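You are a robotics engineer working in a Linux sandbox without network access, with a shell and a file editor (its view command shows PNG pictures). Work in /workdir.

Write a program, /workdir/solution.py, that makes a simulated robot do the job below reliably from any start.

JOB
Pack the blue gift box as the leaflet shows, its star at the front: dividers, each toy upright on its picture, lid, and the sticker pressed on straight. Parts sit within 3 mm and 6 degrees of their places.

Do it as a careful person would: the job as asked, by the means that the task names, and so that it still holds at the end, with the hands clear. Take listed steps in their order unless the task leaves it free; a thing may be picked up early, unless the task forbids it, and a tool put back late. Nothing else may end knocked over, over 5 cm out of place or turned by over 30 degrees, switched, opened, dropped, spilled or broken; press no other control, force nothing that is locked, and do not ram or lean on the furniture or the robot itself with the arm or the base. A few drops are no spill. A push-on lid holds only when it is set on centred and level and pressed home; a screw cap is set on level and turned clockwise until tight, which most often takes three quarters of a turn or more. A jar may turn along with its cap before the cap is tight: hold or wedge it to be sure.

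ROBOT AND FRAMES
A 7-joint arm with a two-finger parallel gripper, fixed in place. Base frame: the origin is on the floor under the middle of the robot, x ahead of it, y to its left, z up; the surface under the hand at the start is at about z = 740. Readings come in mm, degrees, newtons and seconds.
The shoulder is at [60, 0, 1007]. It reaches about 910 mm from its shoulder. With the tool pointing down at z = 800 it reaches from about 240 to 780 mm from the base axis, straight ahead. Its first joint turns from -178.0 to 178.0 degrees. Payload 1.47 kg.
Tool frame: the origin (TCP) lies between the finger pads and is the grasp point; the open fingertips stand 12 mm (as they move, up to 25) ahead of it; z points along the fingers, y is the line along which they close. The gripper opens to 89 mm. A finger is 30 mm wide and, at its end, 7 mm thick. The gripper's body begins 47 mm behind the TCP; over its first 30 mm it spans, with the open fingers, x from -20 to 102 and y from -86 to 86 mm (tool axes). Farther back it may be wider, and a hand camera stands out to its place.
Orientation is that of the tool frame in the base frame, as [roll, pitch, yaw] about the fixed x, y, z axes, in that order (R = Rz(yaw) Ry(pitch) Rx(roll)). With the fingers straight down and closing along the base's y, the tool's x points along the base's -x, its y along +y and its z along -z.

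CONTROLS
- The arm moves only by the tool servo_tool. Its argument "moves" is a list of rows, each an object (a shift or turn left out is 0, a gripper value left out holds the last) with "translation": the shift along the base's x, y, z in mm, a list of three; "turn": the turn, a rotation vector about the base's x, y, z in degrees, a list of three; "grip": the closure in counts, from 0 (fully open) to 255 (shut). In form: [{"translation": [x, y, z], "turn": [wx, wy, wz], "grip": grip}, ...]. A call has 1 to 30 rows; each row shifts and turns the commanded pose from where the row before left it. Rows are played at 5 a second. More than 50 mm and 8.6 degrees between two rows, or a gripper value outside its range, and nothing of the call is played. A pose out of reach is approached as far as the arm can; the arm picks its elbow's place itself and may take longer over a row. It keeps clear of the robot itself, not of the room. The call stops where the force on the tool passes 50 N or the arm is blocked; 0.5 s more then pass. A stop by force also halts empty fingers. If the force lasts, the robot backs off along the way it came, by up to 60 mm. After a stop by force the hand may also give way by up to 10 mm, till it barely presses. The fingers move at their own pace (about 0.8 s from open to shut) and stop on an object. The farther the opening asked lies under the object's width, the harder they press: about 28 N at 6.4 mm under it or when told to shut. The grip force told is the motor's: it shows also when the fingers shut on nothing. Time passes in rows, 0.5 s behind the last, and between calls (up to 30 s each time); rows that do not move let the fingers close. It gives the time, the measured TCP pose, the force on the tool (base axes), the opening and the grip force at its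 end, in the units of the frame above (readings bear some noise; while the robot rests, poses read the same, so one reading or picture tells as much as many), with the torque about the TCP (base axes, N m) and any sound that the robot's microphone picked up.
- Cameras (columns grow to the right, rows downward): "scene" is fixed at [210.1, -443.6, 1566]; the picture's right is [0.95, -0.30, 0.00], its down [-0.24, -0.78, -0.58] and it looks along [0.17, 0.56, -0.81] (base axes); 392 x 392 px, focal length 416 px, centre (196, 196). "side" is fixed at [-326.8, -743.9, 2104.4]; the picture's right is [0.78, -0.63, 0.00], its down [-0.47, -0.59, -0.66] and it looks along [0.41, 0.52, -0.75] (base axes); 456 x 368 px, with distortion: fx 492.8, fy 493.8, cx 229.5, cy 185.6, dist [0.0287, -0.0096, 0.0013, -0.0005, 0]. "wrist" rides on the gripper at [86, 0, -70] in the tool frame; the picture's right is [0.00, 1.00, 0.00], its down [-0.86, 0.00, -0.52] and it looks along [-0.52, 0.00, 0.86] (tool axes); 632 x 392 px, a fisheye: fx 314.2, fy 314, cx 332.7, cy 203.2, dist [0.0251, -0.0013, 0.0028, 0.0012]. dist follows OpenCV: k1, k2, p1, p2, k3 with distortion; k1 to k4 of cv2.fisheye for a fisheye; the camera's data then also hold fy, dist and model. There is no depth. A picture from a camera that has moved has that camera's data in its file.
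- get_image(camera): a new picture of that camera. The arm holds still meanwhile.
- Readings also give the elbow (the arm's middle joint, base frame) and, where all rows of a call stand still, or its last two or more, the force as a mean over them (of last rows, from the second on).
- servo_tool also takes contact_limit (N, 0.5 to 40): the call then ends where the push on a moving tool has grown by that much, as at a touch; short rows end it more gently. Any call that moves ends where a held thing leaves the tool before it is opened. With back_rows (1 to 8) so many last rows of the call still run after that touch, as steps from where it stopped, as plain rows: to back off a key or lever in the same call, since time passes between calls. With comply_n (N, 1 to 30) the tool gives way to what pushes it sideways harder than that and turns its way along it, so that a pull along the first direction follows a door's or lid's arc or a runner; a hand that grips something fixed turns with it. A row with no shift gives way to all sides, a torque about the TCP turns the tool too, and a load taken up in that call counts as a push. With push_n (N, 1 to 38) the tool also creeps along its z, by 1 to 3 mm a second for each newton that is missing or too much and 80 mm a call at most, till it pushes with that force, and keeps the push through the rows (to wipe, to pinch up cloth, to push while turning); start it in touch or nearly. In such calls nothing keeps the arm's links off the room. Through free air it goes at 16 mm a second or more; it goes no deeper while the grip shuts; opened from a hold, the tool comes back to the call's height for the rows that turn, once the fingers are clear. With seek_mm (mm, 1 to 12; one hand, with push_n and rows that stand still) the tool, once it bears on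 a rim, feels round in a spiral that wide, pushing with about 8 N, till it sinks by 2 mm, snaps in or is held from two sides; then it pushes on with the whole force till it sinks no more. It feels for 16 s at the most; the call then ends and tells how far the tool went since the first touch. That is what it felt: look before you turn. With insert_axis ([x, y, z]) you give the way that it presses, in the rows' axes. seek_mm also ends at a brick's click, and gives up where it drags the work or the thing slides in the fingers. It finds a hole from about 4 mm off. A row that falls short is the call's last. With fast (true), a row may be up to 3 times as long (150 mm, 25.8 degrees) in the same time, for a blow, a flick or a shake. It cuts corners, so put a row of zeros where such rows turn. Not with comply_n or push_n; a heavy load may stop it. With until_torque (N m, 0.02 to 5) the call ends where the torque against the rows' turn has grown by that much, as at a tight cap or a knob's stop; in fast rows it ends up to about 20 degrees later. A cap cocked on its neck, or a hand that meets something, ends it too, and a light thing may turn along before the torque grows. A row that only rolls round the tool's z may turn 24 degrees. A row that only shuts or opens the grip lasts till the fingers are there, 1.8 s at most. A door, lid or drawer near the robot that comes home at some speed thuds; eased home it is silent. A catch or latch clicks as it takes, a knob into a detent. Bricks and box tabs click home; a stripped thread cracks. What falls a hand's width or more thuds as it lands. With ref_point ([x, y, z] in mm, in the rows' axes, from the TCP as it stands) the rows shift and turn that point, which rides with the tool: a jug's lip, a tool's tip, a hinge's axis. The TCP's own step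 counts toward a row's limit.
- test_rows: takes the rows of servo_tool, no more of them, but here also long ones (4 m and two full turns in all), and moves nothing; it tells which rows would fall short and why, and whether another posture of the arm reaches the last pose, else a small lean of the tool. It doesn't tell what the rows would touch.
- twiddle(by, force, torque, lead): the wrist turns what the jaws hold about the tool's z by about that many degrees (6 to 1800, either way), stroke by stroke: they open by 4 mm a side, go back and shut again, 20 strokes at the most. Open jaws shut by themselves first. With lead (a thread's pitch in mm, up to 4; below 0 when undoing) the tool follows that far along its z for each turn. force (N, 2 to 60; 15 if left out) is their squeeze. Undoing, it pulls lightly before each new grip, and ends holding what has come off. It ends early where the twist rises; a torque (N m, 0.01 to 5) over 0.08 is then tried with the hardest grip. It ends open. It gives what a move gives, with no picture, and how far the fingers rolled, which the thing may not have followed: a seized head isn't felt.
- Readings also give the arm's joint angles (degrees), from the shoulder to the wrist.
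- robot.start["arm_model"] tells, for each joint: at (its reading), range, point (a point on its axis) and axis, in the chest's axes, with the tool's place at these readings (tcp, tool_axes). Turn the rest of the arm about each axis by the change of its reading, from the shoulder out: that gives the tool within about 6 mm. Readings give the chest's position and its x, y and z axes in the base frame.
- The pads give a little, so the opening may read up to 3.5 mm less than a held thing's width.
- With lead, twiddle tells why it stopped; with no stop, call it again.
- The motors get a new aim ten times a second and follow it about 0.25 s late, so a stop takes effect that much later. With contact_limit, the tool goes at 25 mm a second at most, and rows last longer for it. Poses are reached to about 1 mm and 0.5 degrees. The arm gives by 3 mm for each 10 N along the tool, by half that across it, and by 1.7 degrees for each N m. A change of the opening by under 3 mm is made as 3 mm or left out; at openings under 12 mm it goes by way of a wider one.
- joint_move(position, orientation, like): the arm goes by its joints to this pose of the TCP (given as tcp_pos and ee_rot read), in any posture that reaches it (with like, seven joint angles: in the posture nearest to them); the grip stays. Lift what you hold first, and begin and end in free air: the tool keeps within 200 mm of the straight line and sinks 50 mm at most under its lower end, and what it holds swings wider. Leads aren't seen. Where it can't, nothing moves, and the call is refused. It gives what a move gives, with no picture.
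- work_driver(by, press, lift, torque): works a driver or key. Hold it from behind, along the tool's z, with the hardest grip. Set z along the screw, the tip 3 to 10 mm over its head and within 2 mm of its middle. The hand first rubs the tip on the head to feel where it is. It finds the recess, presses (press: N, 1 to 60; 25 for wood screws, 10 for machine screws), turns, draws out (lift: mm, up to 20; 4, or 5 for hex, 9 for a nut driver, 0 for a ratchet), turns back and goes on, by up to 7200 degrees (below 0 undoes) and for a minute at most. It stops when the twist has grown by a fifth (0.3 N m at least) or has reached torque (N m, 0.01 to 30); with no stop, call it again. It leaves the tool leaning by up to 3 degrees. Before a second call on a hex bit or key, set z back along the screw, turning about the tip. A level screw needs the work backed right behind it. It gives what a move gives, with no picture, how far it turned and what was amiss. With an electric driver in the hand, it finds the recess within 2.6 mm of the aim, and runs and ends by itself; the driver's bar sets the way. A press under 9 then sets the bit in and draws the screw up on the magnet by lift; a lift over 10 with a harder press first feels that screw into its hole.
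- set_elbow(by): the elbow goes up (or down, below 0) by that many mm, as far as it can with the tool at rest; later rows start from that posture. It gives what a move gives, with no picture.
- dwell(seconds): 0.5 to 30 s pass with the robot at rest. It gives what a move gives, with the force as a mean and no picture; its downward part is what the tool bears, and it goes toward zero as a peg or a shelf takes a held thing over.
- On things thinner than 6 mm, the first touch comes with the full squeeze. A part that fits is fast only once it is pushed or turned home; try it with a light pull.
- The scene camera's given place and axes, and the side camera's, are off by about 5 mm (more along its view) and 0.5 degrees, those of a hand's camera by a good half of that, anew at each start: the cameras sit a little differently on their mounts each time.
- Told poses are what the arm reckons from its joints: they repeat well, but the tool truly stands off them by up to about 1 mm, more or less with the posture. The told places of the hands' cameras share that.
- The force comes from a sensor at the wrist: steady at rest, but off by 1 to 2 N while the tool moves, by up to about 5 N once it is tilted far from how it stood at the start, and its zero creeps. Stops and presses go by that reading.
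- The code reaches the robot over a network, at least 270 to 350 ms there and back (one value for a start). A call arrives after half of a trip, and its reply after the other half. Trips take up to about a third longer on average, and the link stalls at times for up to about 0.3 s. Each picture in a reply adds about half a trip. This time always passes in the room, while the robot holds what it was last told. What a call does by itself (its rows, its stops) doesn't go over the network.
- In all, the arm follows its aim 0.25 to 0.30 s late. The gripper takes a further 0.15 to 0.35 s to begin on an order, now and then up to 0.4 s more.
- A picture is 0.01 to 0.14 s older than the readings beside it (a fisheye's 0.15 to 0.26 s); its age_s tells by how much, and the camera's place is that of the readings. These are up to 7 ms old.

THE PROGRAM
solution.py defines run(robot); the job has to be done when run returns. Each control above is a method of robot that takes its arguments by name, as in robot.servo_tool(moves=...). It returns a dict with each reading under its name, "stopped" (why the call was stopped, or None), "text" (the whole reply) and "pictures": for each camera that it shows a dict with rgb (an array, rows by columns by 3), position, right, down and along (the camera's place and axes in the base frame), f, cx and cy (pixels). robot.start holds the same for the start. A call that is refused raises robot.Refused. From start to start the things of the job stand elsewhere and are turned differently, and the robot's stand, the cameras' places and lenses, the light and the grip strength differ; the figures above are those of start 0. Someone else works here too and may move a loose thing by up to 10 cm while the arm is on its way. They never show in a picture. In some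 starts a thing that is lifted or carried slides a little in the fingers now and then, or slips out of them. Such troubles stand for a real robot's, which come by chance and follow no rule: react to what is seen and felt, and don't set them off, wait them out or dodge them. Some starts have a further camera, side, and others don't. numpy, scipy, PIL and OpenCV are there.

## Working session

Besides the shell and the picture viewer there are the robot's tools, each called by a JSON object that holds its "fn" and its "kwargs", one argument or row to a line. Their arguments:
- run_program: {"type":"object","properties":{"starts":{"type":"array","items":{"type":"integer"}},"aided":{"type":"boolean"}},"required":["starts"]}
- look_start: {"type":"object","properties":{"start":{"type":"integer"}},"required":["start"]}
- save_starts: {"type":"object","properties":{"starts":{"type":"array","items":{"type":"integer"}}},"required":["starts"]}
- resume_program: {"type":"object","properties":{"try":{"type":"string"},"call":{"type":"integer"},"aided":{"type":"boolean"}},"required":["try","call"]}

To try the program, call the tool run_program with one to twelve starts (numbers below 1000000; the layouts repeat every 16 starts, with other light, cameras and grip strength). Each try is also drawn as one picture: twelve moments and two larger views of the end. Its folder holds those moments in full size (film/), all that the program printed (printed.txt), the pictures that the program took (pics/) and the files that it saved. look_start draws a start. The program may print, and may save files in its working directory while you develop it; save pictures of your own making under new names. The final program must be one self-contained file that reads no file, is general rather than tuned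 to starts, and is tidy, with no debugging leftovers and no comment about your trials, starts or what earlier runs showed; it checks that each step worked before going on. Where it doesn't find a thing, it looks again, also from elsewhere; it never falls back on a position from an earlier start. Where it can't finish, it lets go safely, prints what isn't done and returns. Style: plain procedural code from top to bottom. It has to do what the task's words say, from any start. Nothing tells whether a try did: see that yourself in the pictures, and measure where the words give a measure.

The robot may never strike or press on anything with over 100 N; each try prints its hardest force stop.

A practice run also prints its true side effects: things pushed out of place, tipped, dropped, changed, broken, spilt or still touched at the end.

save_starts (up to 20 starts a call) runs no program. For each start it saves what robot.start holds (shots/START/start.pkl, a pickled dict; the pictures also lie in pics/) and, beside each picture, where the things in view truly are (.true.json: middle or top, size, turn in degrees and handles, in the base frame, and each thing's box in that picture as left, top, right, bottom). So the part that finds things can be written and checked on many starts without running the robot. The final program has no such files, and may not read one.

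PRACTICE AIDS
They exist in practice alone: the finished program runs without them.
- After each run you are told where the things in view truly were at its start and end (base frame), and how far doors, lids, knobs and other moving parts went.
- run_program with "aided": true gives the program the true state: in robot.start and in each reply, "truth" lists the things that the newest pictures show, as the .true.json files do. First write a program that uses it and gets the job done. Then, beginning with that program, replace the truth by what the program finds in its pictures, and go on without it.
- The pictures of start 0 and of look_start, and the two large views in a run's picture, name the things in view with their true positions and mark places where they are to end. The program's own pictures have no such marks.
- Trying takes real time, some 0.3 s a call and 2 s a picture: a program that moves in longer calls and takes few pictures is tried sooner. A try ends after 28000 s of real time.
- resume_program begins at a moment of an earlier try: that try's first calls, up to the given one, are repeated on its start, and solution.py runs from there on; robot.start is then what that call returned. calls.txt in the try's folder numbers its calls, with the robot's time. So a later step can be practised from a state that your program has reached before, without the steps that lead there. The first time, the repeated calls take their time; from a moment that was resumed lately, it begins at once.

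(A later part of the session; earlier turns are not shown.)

```bash
cd /workdir; ls; wc -l src/*.py dev/*.py; cat mk.sh; cat src/a_head.py
```

```text
__pycache__
common_x.py
dev
ex1.py
ex2.py
ex3.py
ex4.py
ex5.py
ex6.py
ex7.py
mk.sh
mont.py
pics
runs
shots
solution.py
src
start0
truth_tab.py
v
   67 src/a_head.py
  270 src/b_vision.py
  156 src/c_find.py
  120 src/d_move.py
  301 src/e_steps.py
   11 dev/c1.py
   15 dev/c2.py
   16 dev/c3.py
   57 dev/cal0.py
   54 dev/dbg.py
    9 dev/k1.py
   20 dev/k2.py
   24 dev/k3.py
   24 dev/lib.py
   18 dev/m1.py
   24 dev/m2.py
   35 dev/m3.py
   12 dev/mo.py
   13 dev/t1.py
   21 dev/t2.py
   16 dev/t3.py
   17 dev/t4.py
   18 dev/tr.py
   57 dev/vis.py
 1375 total
#!/bin/bash
cd /workdir; cat src/a_head.py src/b_vision.py src/c_find.py src/d_move.py src/e_steps.py $( [ -f src/f_main.py ] && echo src/f_main.py ) "$@" > solution.py; python3 -m py_compile solution.py; wc -l solution.py
"""Packs the blue gift box: dividers, nine toys, lid and sticker.

Everything is found with the wrist camera. Lengths are in mm and angles in degrees.
A pose is a pair (place, axes) in the base frame.
"""
import cv2
import numpy as np
from scipy.optimize import linear_sum_assignment
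from scipy.spatial.transform import Rotation

UP = np.array([0.0, 0.0, 1.0])
SHOULDER = np.array([60.0, 0.0, 1007.0])
CAMERA = np.array([86.0, 0.0, -70.0])

# Colour classes: log(R/G), log(G/B) and log brightness against the table, then their spreads.
COLOURS = {
    'wood': (0.12, 0.27, 0.0, 0.04, 0.06, 0.35),
    'white': (0.0, 0.07, 0.25, 0.04, 0.07, 0.4),
    'dark': (-0.05, -0.05, -1.05, 0.07, 0.09, 0.35),
    'blue': (-0.26, -0.5, -0.45, 0.13, 0.15, 0.5),
    'yellow': (0.19, 1.0, 0.0, 0.06, 0.35, 0.45),
    'red': (0.98, 0.12, -0.5, 0.25, 0.12, 0.5),
    'green': (-0.65, 0.5, -0.5, 0.2, 0.12, 0.5),
    'teal': (-0.7, 0.02, -0.3, 0.25, 0.09, 0.5),
    'purple': (0.32, -0.44, -0.45, 0.09, 0.14, 0.4),
    'pink': (0.46, -0.2, 0.05, 0.12, 0.08, 0.4),
    'orange': (0.58, 0.72, -0.1, 0.1, 0.18, 0.4),
    'brown': (0.31, 0.35, -0.55, 0.06, 0.12, 0.35),
}
CLASS = {name: k for k, name in enumerate(COLOURS)}

# Toys are turned shapes: (height, radius) along the outline and (upper height, colour) of the bands.
TOYS = {
    'skittle': ([(0, 11.8), (12, 15), (30, 8), (38, 7), (41, 8.2), (44, 8.7), (48, 7.8), (51, 5.4), (53, 1)],
                [(35, 'red'), (38, 'white'), (54, 'red')]),
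    'tree': ([(0, 13.6), (6, 13.6), (6.1, 18), (20, 10.5), (21, 14.3), (34, 8.3), (36, 9), (44, 9), (53, 0.5)],
             [(6, 'brown'), (54, 'green')]),
    'rocket': ([(0, 17), (13, 11), (42, 11), (48, 7), (53, 1)],
               [(13, 'red'), (42, 'blue'), (54, 'white')]),
    'bell': ([(0, 18), (8, 13), (22, 11.5), (27, 6), (28, 5), (36, 6.3), (49, 6.3), (52, 4)],
             [(27, 'yellow'), (54, 'brown')]),
    'lighthouse': ([(0, 16), (35, 11), (35.1, 9), (45, 9), (45.1, 10), (53, 1)],
                   [(12, 'white'), (20, 'red'), (35, 'white'), (45, 'yellow'), (54, 'dark')]),
    'toadstool': ([(0, 13), (33, 8), (33.1, 16), (41, 16), (50, 9), (52, 1)],
                  [(33, 'white'), (54, 'orange')]),
    'drum': ([(0, 16), (5, 16), (5.1, 15), (41, 15), (41.1, 16), (45.5, 16), (45.6, 14), (46.3, 14)],
             [(5, 'yellow'), (41, 'purple'), (45.6, 'yellow'), (54, 'white')]),
    'cupcake': ([(0, 13), (20, 17), (20.1, 17.5), (30, 17.5), (31, 12), (42, 11), (43, 4), (47, 4.8), (52, 1)],
                [(20, 'white'), (43, 'pink'), (54, 'red')]),
    'tower': ([(0, 15.5), (7, 15.5), (8, 12), (36, 12), (36.1, 14), (45, 14), (45.1, 11), (53, 0.5)],
              [(36, 'teal'), (45.1, 'white'), (54, 'teal')]),
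}
DIVIDERS = {'long divider': (169, 'white'), 'short divider': (151, 'yellow')}
CELLS = [(x, y) for y in (49.5, 0, -49.5) for x in (55.5, 0, -55.5)]
# How far above a toy's foot the fingertips take it.
GRIP_HEIGHT = {'drum': 41.0, 'tower': 40.0, 'toadstool': 38.0}
STICKER_HEIGHT = 75.5

# Spreads of a fit (shift and turn in the thing's own axes) for a thing that stands on something level.
STANDING = (15, 15, 0, 0, 0, 8)

W = {'table': 740.0, 'mount': np.zeros(6), 'wood': np.array([150.0, 132.0, 100.0]), 'seen': {}}
ARM = {}


class Trouble(Exception):
    """A step did not work out."""
```

```bash
cd /workdir; cat src/b_vision.py
```

```text
# ---------------------------------------------------------------- geometry

def turn(vector):
    return Rotation.from_rotvec(vector, degrees=True).as_matrix()


def about_z(angle):
    return turn(angle * UP)


def unit(v):
    return v / np.linalg.norm(v, axis=-1, keepdims=True)


def wrap(angle):
    return (angle + 180) % 360 - 180


def heading(v):
    return np.degrees(np.arctan2(v[1], v[0]))


def tilt(pose):
    return np.degrees(np.arccos(np.clip(pose[1][2, 2], -1, 1)))


def upright(x, y, height, yaw=0.0):
    return np.array([x, y, W['table'] + height]), about_z(yaw)


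def outward(pose, points):
    """Points of a pose's own frame, in the base frame."""
    return np.asarray(points, float) @ pose[1].T + pose[0]


def inward(pose, points):
    return (np.asarray(points, float) - pose[0]) @ pose[1]


def compose(pose, local):
    return outward(pose, local[0]), pose[1] @ local[1]


def inverse(pose):
    return -pose[0] @ pose[1], pose[1].T


def raised(pose, height):
    return pose[0] + height * UP, pose[1]


def apart(a, b):
    """The distance and the angle between two poses."""
    return np.linalg.norm(a[0] - b[0]), np.degrees(Rotation.from_matrix(a[1] @ b[1].T).magnitude())


def nudged(pose, change):
    """The pose after a shift and a turn in its own axes."""
    return outward(pose, change[:3]), pose[1] @ turn(change[3:6])


def grid(xs, ys, zs=(0,)):
    return np.stack(np.meshgrid(xs, ys, zs, indexing='ij'), -1).reshape(-1, 3).astype(float)


def tip_reach(width):
    """How far the fingertips stand ahead of the TCP."""
    return np.interp(width, [0, 6, 11, 22, 33, 44, 67, 89], [24.4, 25.1, 25.4, 25.4, 24.9, 23.7, 19.6, 12.2])


# ---------------------------------------------------------------- pictures

def eye(view):
    return nudged(view['camera'], W['mount'])


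def project(view, points):
    q = inward(eye(view), points)
    off = np.hypot(q[..., 0], q[..., 1]) + 1e-9
    angle = np.minimum(np.arctan2(off, q[..., 2]), 1.4)
    bent = angle * np.polyval(view['lens'], angle * angle)
    return q[..., :2] * (bent / off)[..., None] * view['focal'] + view['centre']


def sample(image, pixels):
    flat = pixels.reshape(-1, 2)
    padded = np.resize(flat, (len(flat) // 1024 + 1, 1024, 2)).astype(np.float32)
    values = cv2.remap(image, padded, None, cv2.INTER_LINEAR)
    return values.reshape((-1,) + image.shape[2:])[:len(flat)].reshape(pixels.shape[:-1] + image.shape[2:])


def features(rgb):
    logs = np.log(np.maximum(rgb, 0) + 10)
    return np.stack([logs[..., 0] - logs[..., 1], logs[..., 1] - logs[..., 2], np.log(rgb.mean(-1) + 10)], -1)


def make_view(picture, tool, width):
    """A picture with its camera, a likelihood map for each colour class and a mask of what the fingers leave free."""
    axes = Rotation.from_matrix(np.array([picture['right'], picture['down'], picture['along']]).T).as_matrix()
    view = {'camera': (np.array(picture['position'], float), axes), 'tool': tool,
            'lens': np.append(np.array(picture['dist'][:4])[::-1], 1.0),
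            'focal': np.array([picture['f'], picture['fy']]),
            'centre': np.array([picture['cx'], picture['cy']]) - 0.5}
    rgb = cv2.GaussianBlur(picture['rgb'].astype(np.float32), (0, 0), 0.6)
    raw = features(rgb)
    wood = (abs(raw[..., 0] - 0.13) < 0.11) & (abs(raw[..., 1] - 0.31) < 0.13) & (rgb[..., 1] > 55)
    if wood.mean() > 0.03:
        W['wood'] = np.median(rgb[wood], axis=0)
    view['rgb'] = rgb * (np.array([150, 132, 100]) / W['wood']).astype(np.float32)
    seen = features(view['rgb']) - np.float32([0, 0, np.log(137)])
    table = np.float32(list(COLOURS.values()))
    odds = np.array([(1 + (((seen - row[:3]) / row[3:]) ** 2).sum(-1) / 5) ** -4 / row[3:].prod() ** 0.5
                     for row in table])
    free = np.ones(rgb.shape[:2], np.uint8)
    tip = tip_reach(width)
    for side in (-1, 1):
        for inner, outer, ahead in ((-0.5, 8.5, 0), (0, 14, 16), (0, 30, 36)):
            part = grid((-18, 17), side * (width / 2 + np.array([inner, outer])), (tip + 1 - ahead, -47))
            hull = cv2.convexHull(np.round(project(view, outward(tool, part))).astype(np.int32))
            cv2.fillConvexPoly(free, hull, 0)
    view['free'] = (free * (rgb.max(-1) > 4)).astype(np.float32)
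    view['class'] = (odds / odds.sum(0) * view['free']).astype(np.float32)
    return view


# ---------------------------------------------------------------- fitting edges

def edge(start, end, out, colour, step=4.0):
    """Rows (point, tangent, outward direction, class) along a straight edge that has the colour inside."""
    start, end = np.array(start, float), np.array(end, float)
    count = max(3, int(np.linalg.norm(end - start) / step))
    points = start + (np.arange(count)[:, None] + 0.5) / count * (end - start)
    return np.hstack([points, np.tile([*unit(end - start), *out, CLASS[colour]], (count, 1))])


def block_outline(low, high, colour, camera, step=4.0):
    """The outline of a block as it is seen from a camera place given in the block's frame."""
    ends, rows = np.array([low, high], float), []
    for along in range(3):
        a, b = (along + 1) % 3, (along + 2) % 3
        for i, j in ((0, 0), (0, 1), (1, 0), (1, 1)):
            corners = ends.copy()
            corners[:, a], corners[:, b] = ends[i, a], ends[j, b]
            out = np.zeros(3)
            out[a], out[b] = 2 * i - 1, 2 * j - 1
            facing = (camera - corners[0]) * out > 0
            if facing[a] != facing[b]:
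                rows.append(edge(corners[0], corners[1], out, colour, step))
    return np.vstack(rows)


def find_edges(view, pose, rows, reach):
    """Seeks each edge point up to reach pixels across its edge. Gives those found and how many are in sight."""
    points = outward(pose, rows[:, :3])
    pixels = project(view, points)
    tangent = unit(project(view, points + 0.2 * rows[:, 3:6] @ pose[1].T) - pixels)
    normal = tangent[:, ::-1] * [1, -1]
    normal *= np.sign(((project(view, points + 0.2 * rows[:, 6:9] @ pose[1].T) - pixels) * normal).sum(1))[:, None]
    steps = np.arange(-reach - 2, reach + 2.1, 0.5)
    line = pixels[:, None] + steps[:, None] * normal[:, None]
    inside = np.zeros(line.shape[:2])
    for k in np.unique(rows[:, 9]).astype(int):
        inside[rows[:, 9] == k] = sample(view['class'][k], line[rows[:, 9] == k])
    free = sample(view['free'], line) > 0.99
    drop = (inside[:, :-8] + inside[:, 1:-7] - inside[:, 7:-1] - inside[:, 8:]) / 2 * free[:, :-8] * free[:, 8:]
    best = (drop * (1 - 0.3 * (steps[4:-4] / reach) ** 2)).argmax(1)
    found = drop[np.arange(len(rows)), best] > 0.4
    offset = steps[4:-4][best]
    near = np.arange(-2.5, 2.6, 0.5)
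    for _ in range(2):
        colours = sample(view['rgb'], pixels[:, None] + (offset[:, None] + near)[..., None] * normal[:, None])
        contrast = colours[:, :2].mean(1) - colours[:, -2:].mean(1)
        slope = np.maximum((-np.diff(colours, axis=1) * contrast[:, None]).sum(2), 0) ** 2 + 1e-9
        offset = offset + slope @ (near[1:] - 0.25) / slope.sum(1)
    in_sight = free[:, len(steps) // 2].sum()
    return rows[found, :3], (pixels + offset[:, None] * normal)[found], normal[found], in_sight


def robust_solve(residuals, x, spread, scale):
    """Gauss-Newton on pixel residuals that leaves outliers aside. spread is the prior; 0 fixes a value."""
    free = np.flatnonzero(spread)
    x = x.copy()
    for _ in range(4):
        r = residuals(x)
        slope = np.array([(residuals(x + 0.05 * np.eye(len(x))[k]) - r) / 0.05 for k in free]).T
        weight = 1 / (1 + (r / scale) ** 2) ** 2
        normal = slope.T @ (slope * weight[:, None]) + np.diag(1 / spread[free] ** 2)
        x[free] -= np.linalg.solve(normal, slope.T @ (weight * r) + x[free] / spread[free] ** 2)
    return x, residuals(x), np.sqrt(np.diag(np.linalg.inv(normal)))


def fit_edges(views, model, pose, spread, reach=12):
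    """Fits a pose to edges. model(camera place) gives them; spread has six more values to fit the camera's mount.

    Gives the pose, the share of the edges in sight that agree with it and how uncertain its fitted values are.
    """
    spread = np.array(spread, float)
    mount = W['mount'].copy()
    x = np.zeros(len(spread))

    def placed(values):
        if len(values) > 6:
            W['mount'] = mount + values[6:]
        return nudged(pose, values)

    def residuals(values):
        now = placed(values)
        return np.concatenate([((project(view, outward(now, points)) - pixels) * normals).sum(1)
                               for view, (points, pixels, normals, _) in zip(views, hits)])

    for limit in (reach, reach, reach / 2, 3, 2):
        now = placed(x)
        hits = [find_edges(view, now, model(inward(now, eye(view)[0])), round(limit)) for view in views]
        x, errors, doubt = robust_solve(residuals, x, spread, limit / 2)
    return placed(x), (abs(errors) < 1.2).sum() / max(sum(hit[3] for hit in hits), 10), doubt


def box_edges(camera):
    return block_outline((-88, -79, 0), (88, 79, 62), 'blue', camera)


# ---------------------------------------------------------------- matching colours

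def toy_marks(kind, pose, view, step=1.0):
    """The points of a toy that a view shows, in the toy's frame about its middle, and their classes."""
    outline, bands = np.array(TOYS[kind][0]), TOYS[kind][1]
    camera = inward(pose, eye(view)[0])
    across = np.linalg.svd(camera[None])[2]
    span = np.arange(-32, 32.1, step)
    screen = grid(span, span)[:, :2] @ across[1:]
    ray = screen[:, None] + np.arange(-33, 33, 0.6)[:, None] * unit(screen - camera)[:, None]
    radius = np.interp(ray[..., 2] + 26, outline[:, 0], outline[:, 1], left=-1, right=-1)
    inside = np.hypot(ray[..., 0], ray[..., 1]) < radius
    points = ray[np.arange(len(ray)), inside.argmax(1)][inside.any(1)]
    band = np.searchsorted([top for top, _ in bands], points[:, 2] + 26)
    return points, np.array([CLASS[colour] for _, colour in bands])[band]


def match(view, points, classes):
    """For each set of points, how well their colours agree with the view (-1 to 1) and the share in sight."""
    pixels = project(view, points)
    free = sample(view['free'], pixels)
    gain = -free
    for k in np.unique(classes):
        gain[..., classes == k] += 2 * sample(view['class'][k], pixels[..., classes == k, :])
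    weight = np.where(classes == CLASS['white'], 0.4, 1.0)
    return gain @ weight / weight.sum(), free.mean(-1)


def fit_toy(kind, pose, view, spread, step=1.0):
    """Moves a toy, within the spread in its own axes, until it covers its colours. Gives the pose and the agreement."""
    spread = np.array(spread, float)
    moves = np.diag(np.where(np.arange(6) < 3, 1.0, 2.5))[spread > 0]
    pairs = [a + sign * b for k, a in enumerate(moves) for b in moves[:k] for sign in (-1, 1)]
    moves = np.vstack([np.zeros(6), moves, -moves] + pairs + [-pair for pair in pairs])
    camera, x = eye(view)[0], np.zeros(6)
    for size in (4, 2, 1, 0.5, 0.2):
        points, classes = toy_marks(kind, nudged(pose, x), view, step * (2 if size > 1 else 1))
        for _ in range(10):
            tries = x + size * moves
            poses = [nudged(pose, change) for change in tries]
            gain, free = match(view, np.array([outward(one, points) for one in poses]), classes)
            area = np.array([((pose[0] - camera) ** 2).sum() / ((one[0] - camera) ** 2).sum() for one in poses])
            best = (gain * area - 0.01 * ((tries / np.maximum(spread, 1e-6)) ** 2).sum(1)).argmax()
            x = tries[best]
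            if best == 0:
                break
    return nudged(pose, x), gain[best] / max(free[best], 0.6)
```

```bash
cd /workdir; cat src/c_find.py src/d_move.py
```

```text
# ---------------------------------------------------------------- models

def lid_edges(camera):
    rows = [block_outline((-92, -83, 0), (92, 83, 22), 'blue', camera)]
    for a in (-1, 1):
        for b in (-1, 1):
            rows.append(edge((a * 8.25, b * 25, 22), (a * 8.25, b * 80, 22), (-a, 0, 0), 'blue'))
            rows.append(edge((a * 58, b * 8.25, 22), (a * 89, b * 8.25, 22), (0, -b, 0), 'blue'))
    rows = np.vstack(rows)
    return rows[(abs(rows[:, 0]) > 8) & (abs(rows[:, 1]) > 8)]


def divider_edges(kind):
    """The rim of a divider's top edge, about the middle of that edge."""
    length, colour = DIVIDERS[kind]
    end = length / 2 - 1.5
    rows = [edge((4 - end, 1.5 * side, 0), (end - 4, 1.5 * side, 0), (0, side, 0), colour) for side in (-1, 1)]
    rows += [edge((side * end, -0.7, 0), (side * end, 0.7, 0), (side, 0, 0), colour, 0.3) for side in (-1, 1)]
    return lambda camera: np.vstack(rows)


def sticker_edges(camera):
    rows = [edge((22 * a, low, 0), (22 * a, high, 0), (a, 0, 0), 'white', 2) for a in (-1, 1)
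            for low, high in ((-27, -6), (7, 27))]
    return np.vstack(rows + [edge((-21, 28 * b, 0), (21, 28 * b, 0), (0, b, 0), 'white', 2) for b in (-1, 1)])


def frame_marks(x, y):
    return np.vstack([grid(np.arange(-x, x, 3), (-y, y)), grid((-x, x), np.arange(-y, y, 3))])


def pattern(kind):
    """How a thing looks from above: a height, the span of yaws, and (marks, classes, weight) terms."""
    if kind == 'box':
        return 55, 180, [(frame_marks(86, 77), ['blue'], 0.6),
                         (grid(range(-60, 61, 6), range(-54, 55, 6)), ['white'], 0.5)]
    if kind == 'lid':
        cross = np.vstack([grid(range(-84, 85, 3), (-3, 3)), grid((-3, 3), range(-75, 76, 3))])
        quarters = grid(np.r_[-84:-17:6, 18:85:6], np.r_[-78:-17:6, 18:79:6])
        return 22, 180, [(quarters, ['blue'], 0.6), (cross, ['yellow'], 0.4), (frame_marks(102, 93), ['blue'], -0.4)]
    if kind == 'sticker':
        feeder = np.vstack([grid(range(-39, 40, 6), range(36, 80, 6)), grid((-39, -30, 30, 39), range(12, 36, 6))])
        return STICKER_HEIGHT, 360, [(frame_marks(18, 24), ['white', 'pink'], 0.4), (feeder, ['dark'], 0.4),
                                     (grid(range(-12, 13, 3), range(-21, -2, 3)), ['pink'], 0.6),
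                                     (grid((-33, 33), range(-27, -8, 3)), ['white'], -0.3)]
    if kind in DIVIDERS:
        length, colour = DIVIDERS[kind]
        xs = np.arange(6 - length / 2, length / 2 - 5, 3)
        return 41, 180, [(grid(xs, (0,)), [colour], 1.0), (grid(xs, (-12, 12)), ['white', 'blue', 'dark'], -1.0),
                         (grid(xs, (-6, 6)), [colour], -0.4),
                         (grid((-length / 2 - 8, length / 2 + 8), (0,)), [colour], -0.2)]
    colours = sorted({colour for _, colour in TOYS[kind][1]})
    disc, ring = grid(range(-15, 16, 3), range(-15, 16, 3)), frame_marks(33, 33)
    terms = [(disc, [colour], 8.0) for colour in colours if colour not in ('white', 'brown')]
    return 25, 1, terms + [(disc, colours, 0.6), (ring, colours, -0.6), (ring, ['wood'], 0.6)]


# ---------------------------------------------------------------- searching

def clearness(view, points):
    """How well a view shows these points: near, steep and free of the fingers."""
    way = eye(view)[0] - points
    distance = np.linalg.norm(way, axis=-1)
    return sample(view['free'], project(view, points)) * (way[..., 2] / distance) ** 2 * (300 / distance) ** 2


def best_views(views, point, count):
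    spots = point + grid((-25, 0, 25), (-25, 0, 25))
    return sorted(views, key=lambda view: -clearness(view, spots).min())[:count]


def scan(views, kind, count, taken=()):
    """The likeliest places of a thing on a plan of the table that is made from the views."""
    height, span, terms = pattern(kind)
    xs = np.arange(-840, 840, 3.0)
    plan = grid(xs + 60, xs, (W['table'] + height,)).reshape(len(xs), len(xs), 3)
    weights = [clearness(view, plan) ** 3 for view in views]
    pixels = [project(view, plan) for view in views]
    layers = [sum(w * sample(sum(view['class'][CLASS[name]] for name in names), at)
                  for view, w, at in zip(views, weights, pixels)) / (sum(weights) + 1e-4) for _, names, _ in terms]
    layers = [cv2.GaussianBlur(layer.astype(np.float32), (0, 0), 0.5) for layer in layers]
    best, yaws = np.full(plan.shape[:2], -1.0), np.zeros(plan.shape[:2])
    for yaw in np.arange(0, span, 2.5 if kind in DIVIDERS else 6):
        score = 0
        for (marks, _, weight), layer in zip(terms, layers):
            cells = np.round(marks @ about_z(yaw).T / 3).astype(int)[:, :2]
            half = abs(cells).max()
            kernel = np.zeros((2 * half + 1,) * 2, np.float32)
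            np.add.at(kernel, tuple((cells + half).T), weight / len(marks))
            score = score + np.minimum(cv2.filter2D(layer, -1, kernel), 1 if weight <= 1 else 0.6 / (len(terms) - 3))
        yaws[score > best] = yaw
        best = np.maximum(best, score)
    best[np.hypot(xs[:, None], xs) > 840] = -1
    for pose, half in taken:
        best[(abs(inward(pose, plan)[..., :2]) < half).all(-1)] = -1
    found = []
    for _ in range(count):
        i, j = np.unravel_index(best.argmax(), best.shape)
        found.append(((plan[i, j].copy(), about_z(yaws[i, j])), best[i, j]))
        near = abs(inward(found[-1][0], plan))
        best[(near[..., 0] < (120 if kind in DIVIDERS else 27)) & (near[..., 1] < 27)] = -1
    return found


def refit(views, kind, pose, spread, reach=12):
    """The pose of a thing after fitting it to the views, or None where they don't show it there."""
    if kind in TOYS:
        pose, agreement = fit_toy(kind, pose, views[0], spread)
        return pose if agreement > 0.15 else None
    model = {'box': box_edges, 'lid': lid_edges, 'sticker': sticker_edges}.get(kind) or divider_edges(kind)
    pose, agreement, doubt = fit_edges(views, model, pose, spread, reach)
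    return pose if agreement > 0.5 else None


def seek(views, kind, taken=()):
    """Where the views show a thing on the table, the likeliest place first."""
    found = []
    for pose, score in scan(views, kind, 6 if kind in TOYS else 3, taken):
        near = best_views(views, pose[0], 2)
        if kind in TOYS:
            fits = [fit_toy(kind, pose, view, (15, 15, 0, 0, 0, 0), 1.5) for view in near]
            pose, agreement = max(fits, key=lambda fit: fit[1])
            score = (score + agreement) / 2 - 0.13
        elif kind in ('box', 'lid') and score > 0.45:
            base = outward(pose, (0, 0, W['table'] - pose[0][2]))
            fits = [fit_edges(near, box_edges if kind == 'box' else lid_edges, (base, pose[1] @ about_z(yaw)),
                              (15, 15, 2, 0, 0, 8), 14) for yaw in (0, 90)]
            pose, score, _ = max(fits, key=lambda fit: fit[1])
        if score > 0.3:
            found.append((pose, score))
    return sorted(found, key=lambda one: -one[1])


def read_floor(views, box):
    """The box's pose with its star at the front, and the cell whose picture shows each toy."""
    floor_view = best_views(views, box[0], 1)[0]
    readings = []
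    for yaw in (0, 180):
        pose = box[0], box[1] @ about_z(yaw)
        scores = []
        for outline, bands in TOYS.values():
            spots = grid(range(-18, 19), range(1, 53))
            spots = spots[abs(spots[:, 0]) < np.interp(spots[:, 1], *np.array(outline).T, right=0)]
            band = np.searchsorted([top for top, _ in bands], spots[:, 1])
            marks = np.array([(spots - [0, 26.5, 0]) * 0.735 + [x, y, 4] for x, y in CELLS])
            classes = np.array([CLASS[colour] for _, colour in bands])[band]
            scores.append(match(floor_view, outward(pose, marks), classes)[0])
        _, cells = linear_sum_assignment(scores, maximize=True)
        star = outward(pose, grid(range(-4, 5, 2), (-79,), range(24, 43, 2)))
        shown = [sample(view['class'][CLASS['yellow']], project(view, star)).mean()
                 for view in views if inward(pose, eye(view)[0])[1] < -160]
        readings.append((np.array(scores)[range(9), cells].mean() + max(shown, default=0), pose, cells))
    _, pose, cells = max(readings, key=lambda reading: reading[0])
    return pose, {kind: CELLS[cell] for cell, kind in sorted(zip(cells, TOYS))}


# ---------------------------------------------------------------- moving

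def pointing(yaw, pitch=0.0):
    """Tool axes with the fingers down and the camera looking toward yaw; pitch raises its gaze."""
    return about_z(yaw) @ turn([0, -pitch, 0]) @ np.diag([-1.0, 1.0, -1.0])


def bearing(place):
    return heading(place - SHOULDER)


def polar(angle, radius, height):
    return np.append(SHOULDER[:2], W['table'] + height) + about_z(angle)[:, 0] * radius


def roll(pose):
    """About what the last joint reads at a tool pose."""
    return wrap(bearing(pose[0]) - heading(pose[1][:, 1]) - 90)


def easy_yaw(place, yaw):
    """Of yaw and its opposite, the one that keeps the last joint nearer its middle."""
    return yaw + 180 * (abs(roll((place, pointing(yaw)))) > 90)


def stretch(pose):
    """How far the wrist is from the shoulder at a tool pose."""
    along = pose[1][:, 2]
    flange = pose[0] - 247 * along - SHOULDER
    return np.linalg.norm(flange - 76 * unit(flange - along * (flange @ along)))


def reachable(pose):
    """The pose, drawn in toward the robot as far as the arm needs."""
    while stretch(pose) > 638:
        pose = pose[0] - 3 * about_z(bearing(pose[0]))[:, 0], pose[1]
    return pose


def note(reply):
    ARM['pose'] = np.array(reply['tcp_pos'], float), Rotation.from_euler('xyz', reply['ee_rot'], True).as_matrix()
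    ARM['width'] = reply['width']
    return reply


def move(robot, pose, step=45.0, **limits):
    """Goes straight to a pose. True where nothing stopped the tool."""
    shift = pose[0] - ARM['pose'][0]
    spin = Rotation.from_matrix(pose[1] @ ARM['pose'][1].T).as_rotvec(degrees=True)
    count = int(max(np.linalg.norm(shift) / step, np.linalg.norm(spin) / 8)) + 1
    row = {'translation': (shift / count).tolist(), 'turn': (spin / count).tolist()}
    for left in range(count, 0, -30):
        if note(robot.servo_tool(moves=[row] * min(left, 30), **limits))['stopped']:
            return False
    return True


def lift(robot, height, step=45.0, **limits):
    return move(robot, raised(ARM['pose'], height), step, **limits)


def settle(robot, pose, within=0.5):
    """Goes to a pose and trims until the readings agree with it."""
    for _ in range(4):
        if not move(robot, pose, 10, contact_limit=8):
            return False
        distance, angle = apart(ARM['pose'], pose)
        if distance < within and angle < 0.4:
            break
    return distance < 3 and angle < 2


def grip(robot, opening):
    counts = np.interp(opening, [0, 6.1, 10.7, 22.1, 32.8, 44.1, 66.8, 88.8], [255, 240, 224, 192, 160, 128, 64, 0])
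    note(robot.servo_tool(moves=[{'grip': round(float(counts))}]))


def swing(robot, pose):
    """Goes by the joints, on an arc about the robot, and ends with the elbow up."""
    start = ARM['pose']
    sweep = bearing(pose[0]) - bearing(start[0])
    legs = int(abs(sweep) / 75) + 1
    for leg in range(1, legs + 1):
        back = sweep * (leg / legs - 1)
        radius = np.hypot(*(pose[0] - SHOULDER)[:2]) if leg == legs else 430
        stop = polar(bearing(pose[0]) + back, radius, pose[0][2] - W['table']), about_z(back) @ pose[1]
        like = [bearing(stop[0]), 10, 0, 115, 0, 60, roll(stop)]
        angles = Rotation.from_matrix(stop[1]).as_euler('xyz', degrees=True)
        try:
            reply = note(robot.joint_move(position=stop[0].tolist(), orientation=angles.tolist(),
                                          like=[float(angle) for angle in like]))
            if reply['stopped']:
                return False
        except robot.Refused:
            if not move(robot, stop):
                return False
    return True


def travel(robot, pose):
    """Goes to a pose above the things on the table. True where it got there."""
    distance, angle = apart(ARM['pose'], pose)
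    if distance > 90 or angle > 30:
        level = W['table'] + 190
        if ARM['pose'][0][2] < level - 15 and not move(robot, reachable(raised(ARM['pose'], level - ARM['pose'][0][2]))):
            return False
        if not swing(robot, reachable(raised(pose, max(level - pose[0][2], 0)))):
            return False
    return apart(ARM['pose'], pose)[0] < 3 and angle > 30 or move(robot, reachable(pose))


def look(robot):
    return make_view(robot.get_image(camera='wrist')['pictures']['wrist'], ARM['pose'], ARM['width'])


def look_from(robot, pose):
    travel(robot, pose)
    return look(robot)
```

```bash
cd /workdir; cat src/e_steps.py; cat dev/dbg.py; cat dev/lib.py
```

```text
# ---------------------------------------------------------------- finding things

def survey(robot, radius, side):
    """Pictures all round the front of the robot, looking along the arc to one side."""
    grip(robot, 89)
    angles = sorted(range(-40, 111, 30), reverse=bool(bearing(ARM['pose'][0]) > 35))
    return [look_from(robot, (polar(angle, radius, 315), pointing(angle + 90 * side, -10))) for angle in angles]


def overhead(place, height, offset, pitch=-30):
    """A tool pose that has the camera at a height above a place; offset is its yaw against the bearing."""
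    axes = pointing(bearing(place) + offset, pitch)
    gaze = axes @ [-0.517, 0, 0.856]
    return np.append(place[:2], W['table'] + 30) + gaze * (height - 30) / gaze[2] - axes @ CAMERA, axes


def footprints(kind):
    """The ground that the large things cover, where kind is not to be sought."""
    halves = {'box': (88, 79), 'lid': (92, 83), 'sticker': (20, 20)}
    return [(pose, halves[name]) for name, pose in W['seen'].items() if name in halves and name != kind]


def guesses(robot, kind):
    """Places to try for a thing: where it was last seen, then what more and more pictures show."""
    def likely(views):
        return [pose for pose, _ in seek(views, kind, footprints(kind))]

    last = W['seen'].get(kind)
    yield from [last] if last else likely(W['survey'])[:2 if kind in DIVIDERS else 1]
    grip(robot, 89)
    near = last[0] if last else ARM['pose'][0]
    yield from likely([look_from(robot, overhead(near, 330, offset, -25)) for offset in (100, -100)])[:1]
    for radius, side in ((430, -1), (560, 1)):
        W['survey'] = survey(robot, radius, side)
        yield from likely(W['survey'])[:2]


def locate(robot, kind, stand, opening):
    """Finds a thing and ends with the hand at stand(pose) above it. Gives its pose as it is seen from there."""
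    for pose in guesses(robot, kind):
        grip(robot, opening)
        for _ in range(3):
            guess = pose
            view = look_from(robot, stand(guess))
            pose = refit([view], kind, guess, STANDING, 16)
            if pose is None:
                break
            if apart(pose, guess)[0] < 10 and (kind in TOYS or apart(pose, guess)[1] < 4):
                return pose
    raise Trouble(f'the {kind} was not found')


def study_box(robot):
    """Measures the box from all sides, and with it the camera's mount and the table's height."""
    for box in guesses(robot, 'box'):
        views = [look_from(robot, overhead(box[0], *stand)) for stand in
                 ((260, -60, 0), (230, -90, -30), (260, -180, 0), (340, -180, 0), (330, -270, -30), (260, -300, 0))]
        mount = W['mount']
        box, agreement, _ = fit_edges(views, box_edges, box, (15, 15, 5, 0, 0, 5, 4, 4, 4, 0.5, 0.5, 0.5), 16)
        if agreement > 0.75:
            W['table'] = box[0][2]
            W['seen']['box'], W['cells'] = read_floor(views + W['survey'], box)
            return
        W['mount'] = mount
    raise Trouble('the box was not found')


def box_stand(box):
    return overhead(box[0], 250, -180, 0)


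def find_box_again(robot):
    """Finds the box after it has moved. It keeps the front that is nearest to the last one."""
    last = W['seen']['box']
    box = locate(robot, 'box', box_stand, 89)
    W['seen']['box'] = box[0], box[1] @ about_z(180 * (box[1][:, 0] @ last[1][:, 0] < 0))


# ---------------------------------------------------------------- taking and placing

def take(robot, kind, pose, grasp, narrowest):
    """Grips a thing from above and lifts it. Gives its pose in the tool's frame, or None where it isn't held."""
    widest = ARM['width'] - 4
    move(robot, raised(grasp, 28))
    if move(robot, grasp, 6, contact_limit=8):
        grip(robot, 0)
        held = compose(inverse(ARM['pose']), pose)
        if narrowest < ARM['width'] < widest:
            W['source'] = ARM['pose']
            lift(robot, 30, 8)
            move(robot, reachable(raised(ARM['pose'], 45)), 20)
            if ARM['width'] > narrowest:
                return held[0] * [1, 0, 1], held[1]
        grip(robot, widest + 4)
    move(robot, reachable(raised(grasp, 75)))
    return None


def held_pose(view, kind, held):
    """The pose in the tool's frame of the thing in the fingers, or None where the view doesn't show it."""
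    spread = {'lid': (6, 2, 6, 4, 4, 3)}.get(kind, (6, 1, 0, 0, 0, 1) if kind in DIVIDERS else (5, 1, 5, 0, 12, 0))
    pose = refit([view], kind, compose(view['tool'], held), spread, 24)
    return pose and compose(inverse(view['tool']), pose)


def put_back(robot):
    """Sets what is in the fingers down where it was taken."""
    if W.get('source') and ARM['width'] > 1:
        travel(robot, raised(W['source'], 75))
        move(robot, raised(W['source'], 28))
        move(robot, raised(W['source'], -3), 4, contact_limit=5)
    let_go(robot, 10)


def let_go(robot, wider):
    grip(robot, ARM['width'] + wider)
    W['source'] = None
    lift(robot, 28, 10)
    move(robot, reachable(raised(ARM['pose'], 50)))


def lower_into_box(robot, kind, held, place, hover, mouth):
    """Carries the held thing to its place in the box's frame and lowers it until it bears. True where it is down.

    hover and mouth are the heights above the place at which it is looked at and at which it is lined up.
    """
    def goal():
        return compose(compose(W['seen']['box'], place), inverse(held))

    for miss in ((0, 0), (0, 0), (1, 0.6), (-1, -0.6), (1, -0.6), (-1, 0.6)):
        before = goal()
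        view = look_from(robot, raised(before, hover))
        if ARM['width'] < 1:
            return False
        held = held_pose(view, kind, held) or held
        if kind != 'lid':
            box = refit([view], 'box', W['seen']['box'], STANDING, 16)
            if box is None:
                return False
            W['seen']['box'] = box
        if apart(goal(), before)[0] > 12:
            continue
        aim = goal()[0] + compose(W['seen']['box'], place)[1] @ [*miss, 0], goal()[1]
        move(robot, raised(aim, mouth + 8))
        if settle(robot, raised(aim, mouth), 0.4 if kind == 'lid' else 0.7):
            if mouth < 30 or lift(robot, 8 - mouth, 4, contact_limit=5):
                lift(robot, aim[0][2] - 5 - ARM['pose'][0][2], 1.5, contact_limit=5)
            if ARM['pose'][0][2] < aim[0][2] + (7 if kind != 'lid' else 12):
                return ARM['width'] > 1
        lift(robot, aim[0][2] + mouth + 8 - ARM['pose'][0][2], 10)
    return False


def press(robot, place, yaw, force):
    """Presses on a place with the shut fingertips. Gives how far above it they stopped."""
    pose = place + tip_reach(0) * UP, pointing(yaw)
    move(robot, raised(pose, 6))
    move(robot, raised(pose, -3 - force * 0.35), 1.5, contact_limit=force)
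    height = ARM['pose'][0][2] - pose[0][2]
    lift(robot, 10)
    return height


# ---------------------------------------------------------------- dividers

def divider_grasp(pose):
    return pose[0] + 11 * UP, pointing(easy_yaw(pose[0], heading(pose[1][:, 0])))


def fit_divider(robot, kind, x, y, yaw):
    for _ in range(4):
        pose = locate(robot, kind, lambda guess: raised(divider_grasp(guess), 90), 20)
        grasp = divider_grasp(pose)
        held = take(robot, kind, (pose[0], about_z(heading(-grasp[1][:, 0]))), grasp, 1.5)
        if held is None:
            continue
        box = W['seen']['box']
        front = heading(box[1][:, 0])
        place = np.array([x, y, 40.0]), about_z(easy_yaw(outward(box, (x, y, 0)), front + yaw) - front)
        if not lower_into_box(robot, kind, held, place, 92, 62):
            put_back(robot)
            find_box_again(robot)
            continue
        let_go(robot, 10)
        return
    raise Trouble(f'a {kind} would not go in')


# ---------------------------------------------------------------- toys

def grip_radius(kind):
    outline = np.array(TOYS[kind][0])
    return np.interp(np.arange(GRIP_HEIGHT.get(kind, 37.5), 52), *outline.T, right=0).max()


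def obstacles(kind):
    """Points on the outlines of what stands as high as the fingers go."""
    shapes = {'box': frame_marks(88, 79), 'lid': frame_marks(45, 10),
              'sticker': np.vstack([frame_marks(26, 32), frame_marks(58, 55) + [0, 51, 0]])}
    circle = np.array([about_z(angle)[:, 0] * 17 for angle in range(0, 360, 20)])
    return np.vstack([outward(pose, shapes.get(name, circle)) for name, pose in W['seen'].items() if name != kind])


def toy_grasp(kind, pose, opening):
    """The grasp from above that keeps the fingers clear of the neighbours and the arm within its reach."""
    around = obstacles(kind) - pose[0]
    tips = pose[0] + (GRIP_HEIGHT.get(kind, 37.5) - 26) * UP
    options = []
    for offset in range(45, 316, 15):
        yaw = bearing(tips) + offset
        local = abs(around @ about_z(yaw))[:, :2]
        for pitch in (0, -7, 7, -14, 14, -21, 21, -28):
            axes = pointing(yaw, pitch)
            grasp = tips - tip_reach(2 * grip_radius(kind)) * axes[:, 2], axes
            room = np.linalg.norm(np.maximum(local - [15 + abs(pitch) / 2, opening / 2 + 12], 0), axis=1).min()
            strain = max(205 - stretch(grasp), stretch(raised(grasp, 30)) - 638, 0)
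            outreach = max(np.hypot(*(grasp[0] + axes @ CAMERA - SHOULDER)[:2]) - 620, 0)
            options.append((max(12 - room, 0) ** 2 + 3 * strain + abs(pitch) + abs(offset - 180) / 30 + outreach / 12,
                            grasp))
    return min(options, key=lambda option: option[0])[1]


def pack_toy(robot, kind):
    x, y = W['cells'][kind]
    opening = 2 * grip_radius(kind) + 14
    for _ in range(4):
        pose = locate(robot, kind, lambda guess: raised(toy_grasp(kind, guess, opening), 78), opening)
        W['seen'][kind] = pose
        grasp = toy_grasp(kind, pose, opening)
        if apart(grasp, ARM['pose'])[1] < 25:
            grasp = compose((pose[0], ARM['pose'][1]), compose(inverse((pose[0], grasp[1])), grasp))
        held = take(robot, kind, (pose[0], about_z(heading(grasp[1][:, 1]) - 90)), grasp, 6)
        if held is None:
            continue
        box = W['seen']['box']
        front = heading(box[1][:, 0])
        across = 0 if 76 - abs(y) > 85 - abs(x) else 90
        place = np.array([x, y, 30.0]), about_z(easy_yaw(outward(box, (x, y, 0)), front + across) - front)
        if not lower_into_box(robot, kind, held, place, 85, 42):
            put_back(robot)
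            find_box_again(robot)
            continue
        let_go(robot, 6)
        del W['seen'][kind]
        view = look(robot)
        return
    raise Trouble(f'the {kind} would not go in')


# ---------------------------------------------------------------- lid

def lid_grasp(pose):
    """The grasp across the bow's knot, leaning as far as the arm's reach needs."""
    yaw = easy_yaw(pose[0], heading(pose[1][:, 0]))
    for pitch in range(0, -36, -5):
        axes = pointing(yaw, pitch)
        grasp = outward(pose, (0, 0, 25.5 + 15 * np.sin(np.radians(-pitch)))) - tip_reach(19) * axes[:, 2], axes
        if stretch(raised(grasp, 30)) < 638:
            break
    return grasp


def close_lid(robot):
    for _ in range(3):
        find_box_again(robot)
        pose = locate(robot, 'lid', lambda guess: raised(lid_grasp(guess), 110), 36)
        W['seen']['lid'] = pose
        grasp = lid_grasp(pose)
        held = take(robot, 'lid', (pose[0], about_z(heading(grasp[1][:, 1]) - 90)), grasp, 12)
        if held is None:
            continue
        box = W['seen']['box']
        front = heading(box[1][:, 0])
        place = 43 * UP, about_z(easy_yaw(box[0], front) - front)
        if not lower_into_box(robot, 'lid', held, place, 60, 23):
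            put_back(robot)
            continue
        let_go(robot, 16)
        grip(robot, 0)
        print('press', press(robot, outward(box, (0, 0, 83)), easy_yaw(box[0], front), 15))
        lift(robot, 80)
        look(robot)
        return
    raise Trouble('the lid would not go on')


def run(robot):
    note(robot.start)
    W['survey'] = survey(robot, 430, -1)
    study_box(robot)
    for kind in ['lid', 'sticker', *TOYS]:
        for pose, _ in seek(W['survey'], kind, footprints(kind))[:1]:
            W['seen'][kind] = pose
    for kind, x, y, yaw in (('long divider', 0, 24.75, 0), ('long divider', 0, -24.75, 0),
                            ('short divider', 27.75, 0, 90), ('short divider', -27.75, 0, 90)):
        fit_divider(robot, kind, x, y, yaw)
    for kind in W['cells']:
        pack_toy(robot, kind)
    close_lid(robot)


# ======== practice wrapper
import pickle, sys, time
np.set_printoptions(precision=1, suppress=True, linewidth=200)
_LOG = open('log.txt', 'w'); _N = {'pic': 0, 'call': 0, 'truth': [], 'last': None}
def _log(*a): print(*a, file=_LOG, flush=True)
def _p(pose): return None if pose is None else f"{pose[0]} {Rotation.from_matrix(pose[1]).as_euler('xyz', degrees=True)}"
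def _chain():
    f = sys._getframe(2); o = []
    while f and f.f_code.co_name not in ('run', '_run'):
        if f.f_code.co_name[0] not in '<_': o.append(f.f_code.co_name)
        f = f.f_back
    return '<'.join(o[:3])
class _Spy:
    def __init__(s, r): s.r = r; s.start = r.start; s.Refused = r.Refused
    def __getattr__(s, n):
        def call(**k):
            _N['call'] += 1
            try: r = getattr(s.r, n)(**k)
            except s.r.Refused as e:
                _N['call'] -= 1; _log('  REFUSED', n, str(e)[:160], k if n == 'joint_move' else ''); raise
            if n == 'get_image':
                name = f"p{_N['pic']:03d}"; _N['pic'] += 1; _N['truth'] = r.get('truth', [])
                pickle.dump(dict(r, p=ARM['pose'][0], R=ARM['pose'][1], width=ARM['width'], W={k: v for k, v in W.items() if k != 'survey'}, call=_N['call']), open(name + '.pkl', 'wb'))
                _log(f"#{_N['call']} {name}", _chain())
            else:
                snd = [l for l in r['text'].split('\n') if 'sound' in l or 'heard' in l]
                _log(f" #{_N['call']} {r['time_s']:.0f}s", _chain(), r['tcp_pos'], 'F', r['contact_force'], 'w', r['width'], 'q', [int(a) for a in r['joint angles']], *(['STOP', r['stopped'][:110]] if r['stopped'] else []), *snd)
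                if snd or (r['stopped'] and 'contact_limit' not in k): print('!', _N['call'], _chain(), (r['stopped'] or '')[:80], *snd)
            return r
        return call
def _wrap(name, fmt):
    f = globals()[name]
    def g(*a, **k):
        r = f(*a, **k); _log('   ', name, fmt(r, *a)); return r
    globals()[name] = g
def _tr(kind, pose):
    t = [t for t in _N['truth'] if kind in t['name']]
    if not t or pose is None: return ''
    t = min(t, key=lambda t: np.linalg.norm(t['centre'] - pose[0])); return f"TRUE {t['centre']} {t['yaw']} tilt {t['tilt']}"
_wrap('refit', lambda r, v, kind, pose, *a: f"{kind} {_p(r)} d {None if r is None else inward(pose, r[0])} q {_N.get('q', 0):.2f} {_tr(kind, r or pose)}")
_wrap('held_pose', lambda r, v, kind, held: f"{kind} {_p(held)} -> {_p(r)}")
_wrap('seek', lambda r, v, kind, *a: f"{kind} {[(p[0][:2].round().tolist(), round(float(q), 2)) for p, q in r[:3]]}")
_wrap('study_box', lambda r, *a: f"{W['mount']} {_p(W['seen']['box'])} {W['cells']}")
for _n in ('fit_edges', 'fit_toy'):
    def _g(*a, _f=globals()[_n], **k):
        r = _f(*a, **k); _N['q'] = r[1]; return r
    globals()[_n] = _g
_run = run
def run(robot):
    t = time.process_time()
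    try: _run(_Spy(robot))
    finally: print('cpu', round(time.process_time() - t), 'pics', _N['pic'])
import glob,pickle,time,sys
for f in ('a_head','b_vision','c_find'):
    try: exec(compile(open(f'/workdir/src/{f}.py').read(),f,'exec'))
    except FileNotFoundError: pass
np.set_printoptions(precision=2, suppress=True, linewidth=200)
RUNS=sorted(glob.glob('/workdir/runs/01[12]_start*'))
def things(d):
    T={}
    for f in [d+'/start.pkl']+sorted(glob.glob(d+'/sv*.pkl')+glob.glob(d+'/cal*.pkl')):
        for t in pickle.load(open(f,'rb'))['truth']: T[(t['name'],tuple(t['centre']))]=t
    o={}
    for (n,c),t in T.items(): o.setdefault(n.replace('wooden ',''),[]).append(np.r_[c,t['yaw']])
    return o
def lv(f):
    r=pickle.load(open(f if f.endswith('pkl') else f+'.pkl','rb'))
    v=make_view(r['pictures']['wrist'],(r['p'],r['R']),r['width']); v['raw']=r['pictures']['wrist']['rgb']; v['rec']=r
    return v
def save(f, im): cv2.imwrite('/workdir/v/' + f + '.png', np.ascontiguousarray(im[:, :, ::-1]) if im.ndim == 3 else im)
PAL=np.array([(190,160,110),(255,255,255),(40,40,40),(40,70,200),(250,220,0),(220,20,20),(20,170,40),(0,170,170),(130,40,170),(255,130,200),(255,130,0),(120,70,30),(150,150,150),(230,230,170)],float)
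def paint(v): return np.clip(np.tensordot(v['class'],PAL[:len(v['class'])],(0,0)),0,255).astype(np.uint8)
def mont(O,nc,sc=1,name='t'):
    O=list(O)
    while len(O)%nc: O.append(O[0]*0)
    save(name,cv2.resize(np.vstack([np.hstack(O[i:i+nc]) for i in range(0,len(O),nc)]),None,fx=sc,fy=sc,interpolation=cv2.INTER_CUBIC if sc>1 else cv2.INTER_AREA))
```

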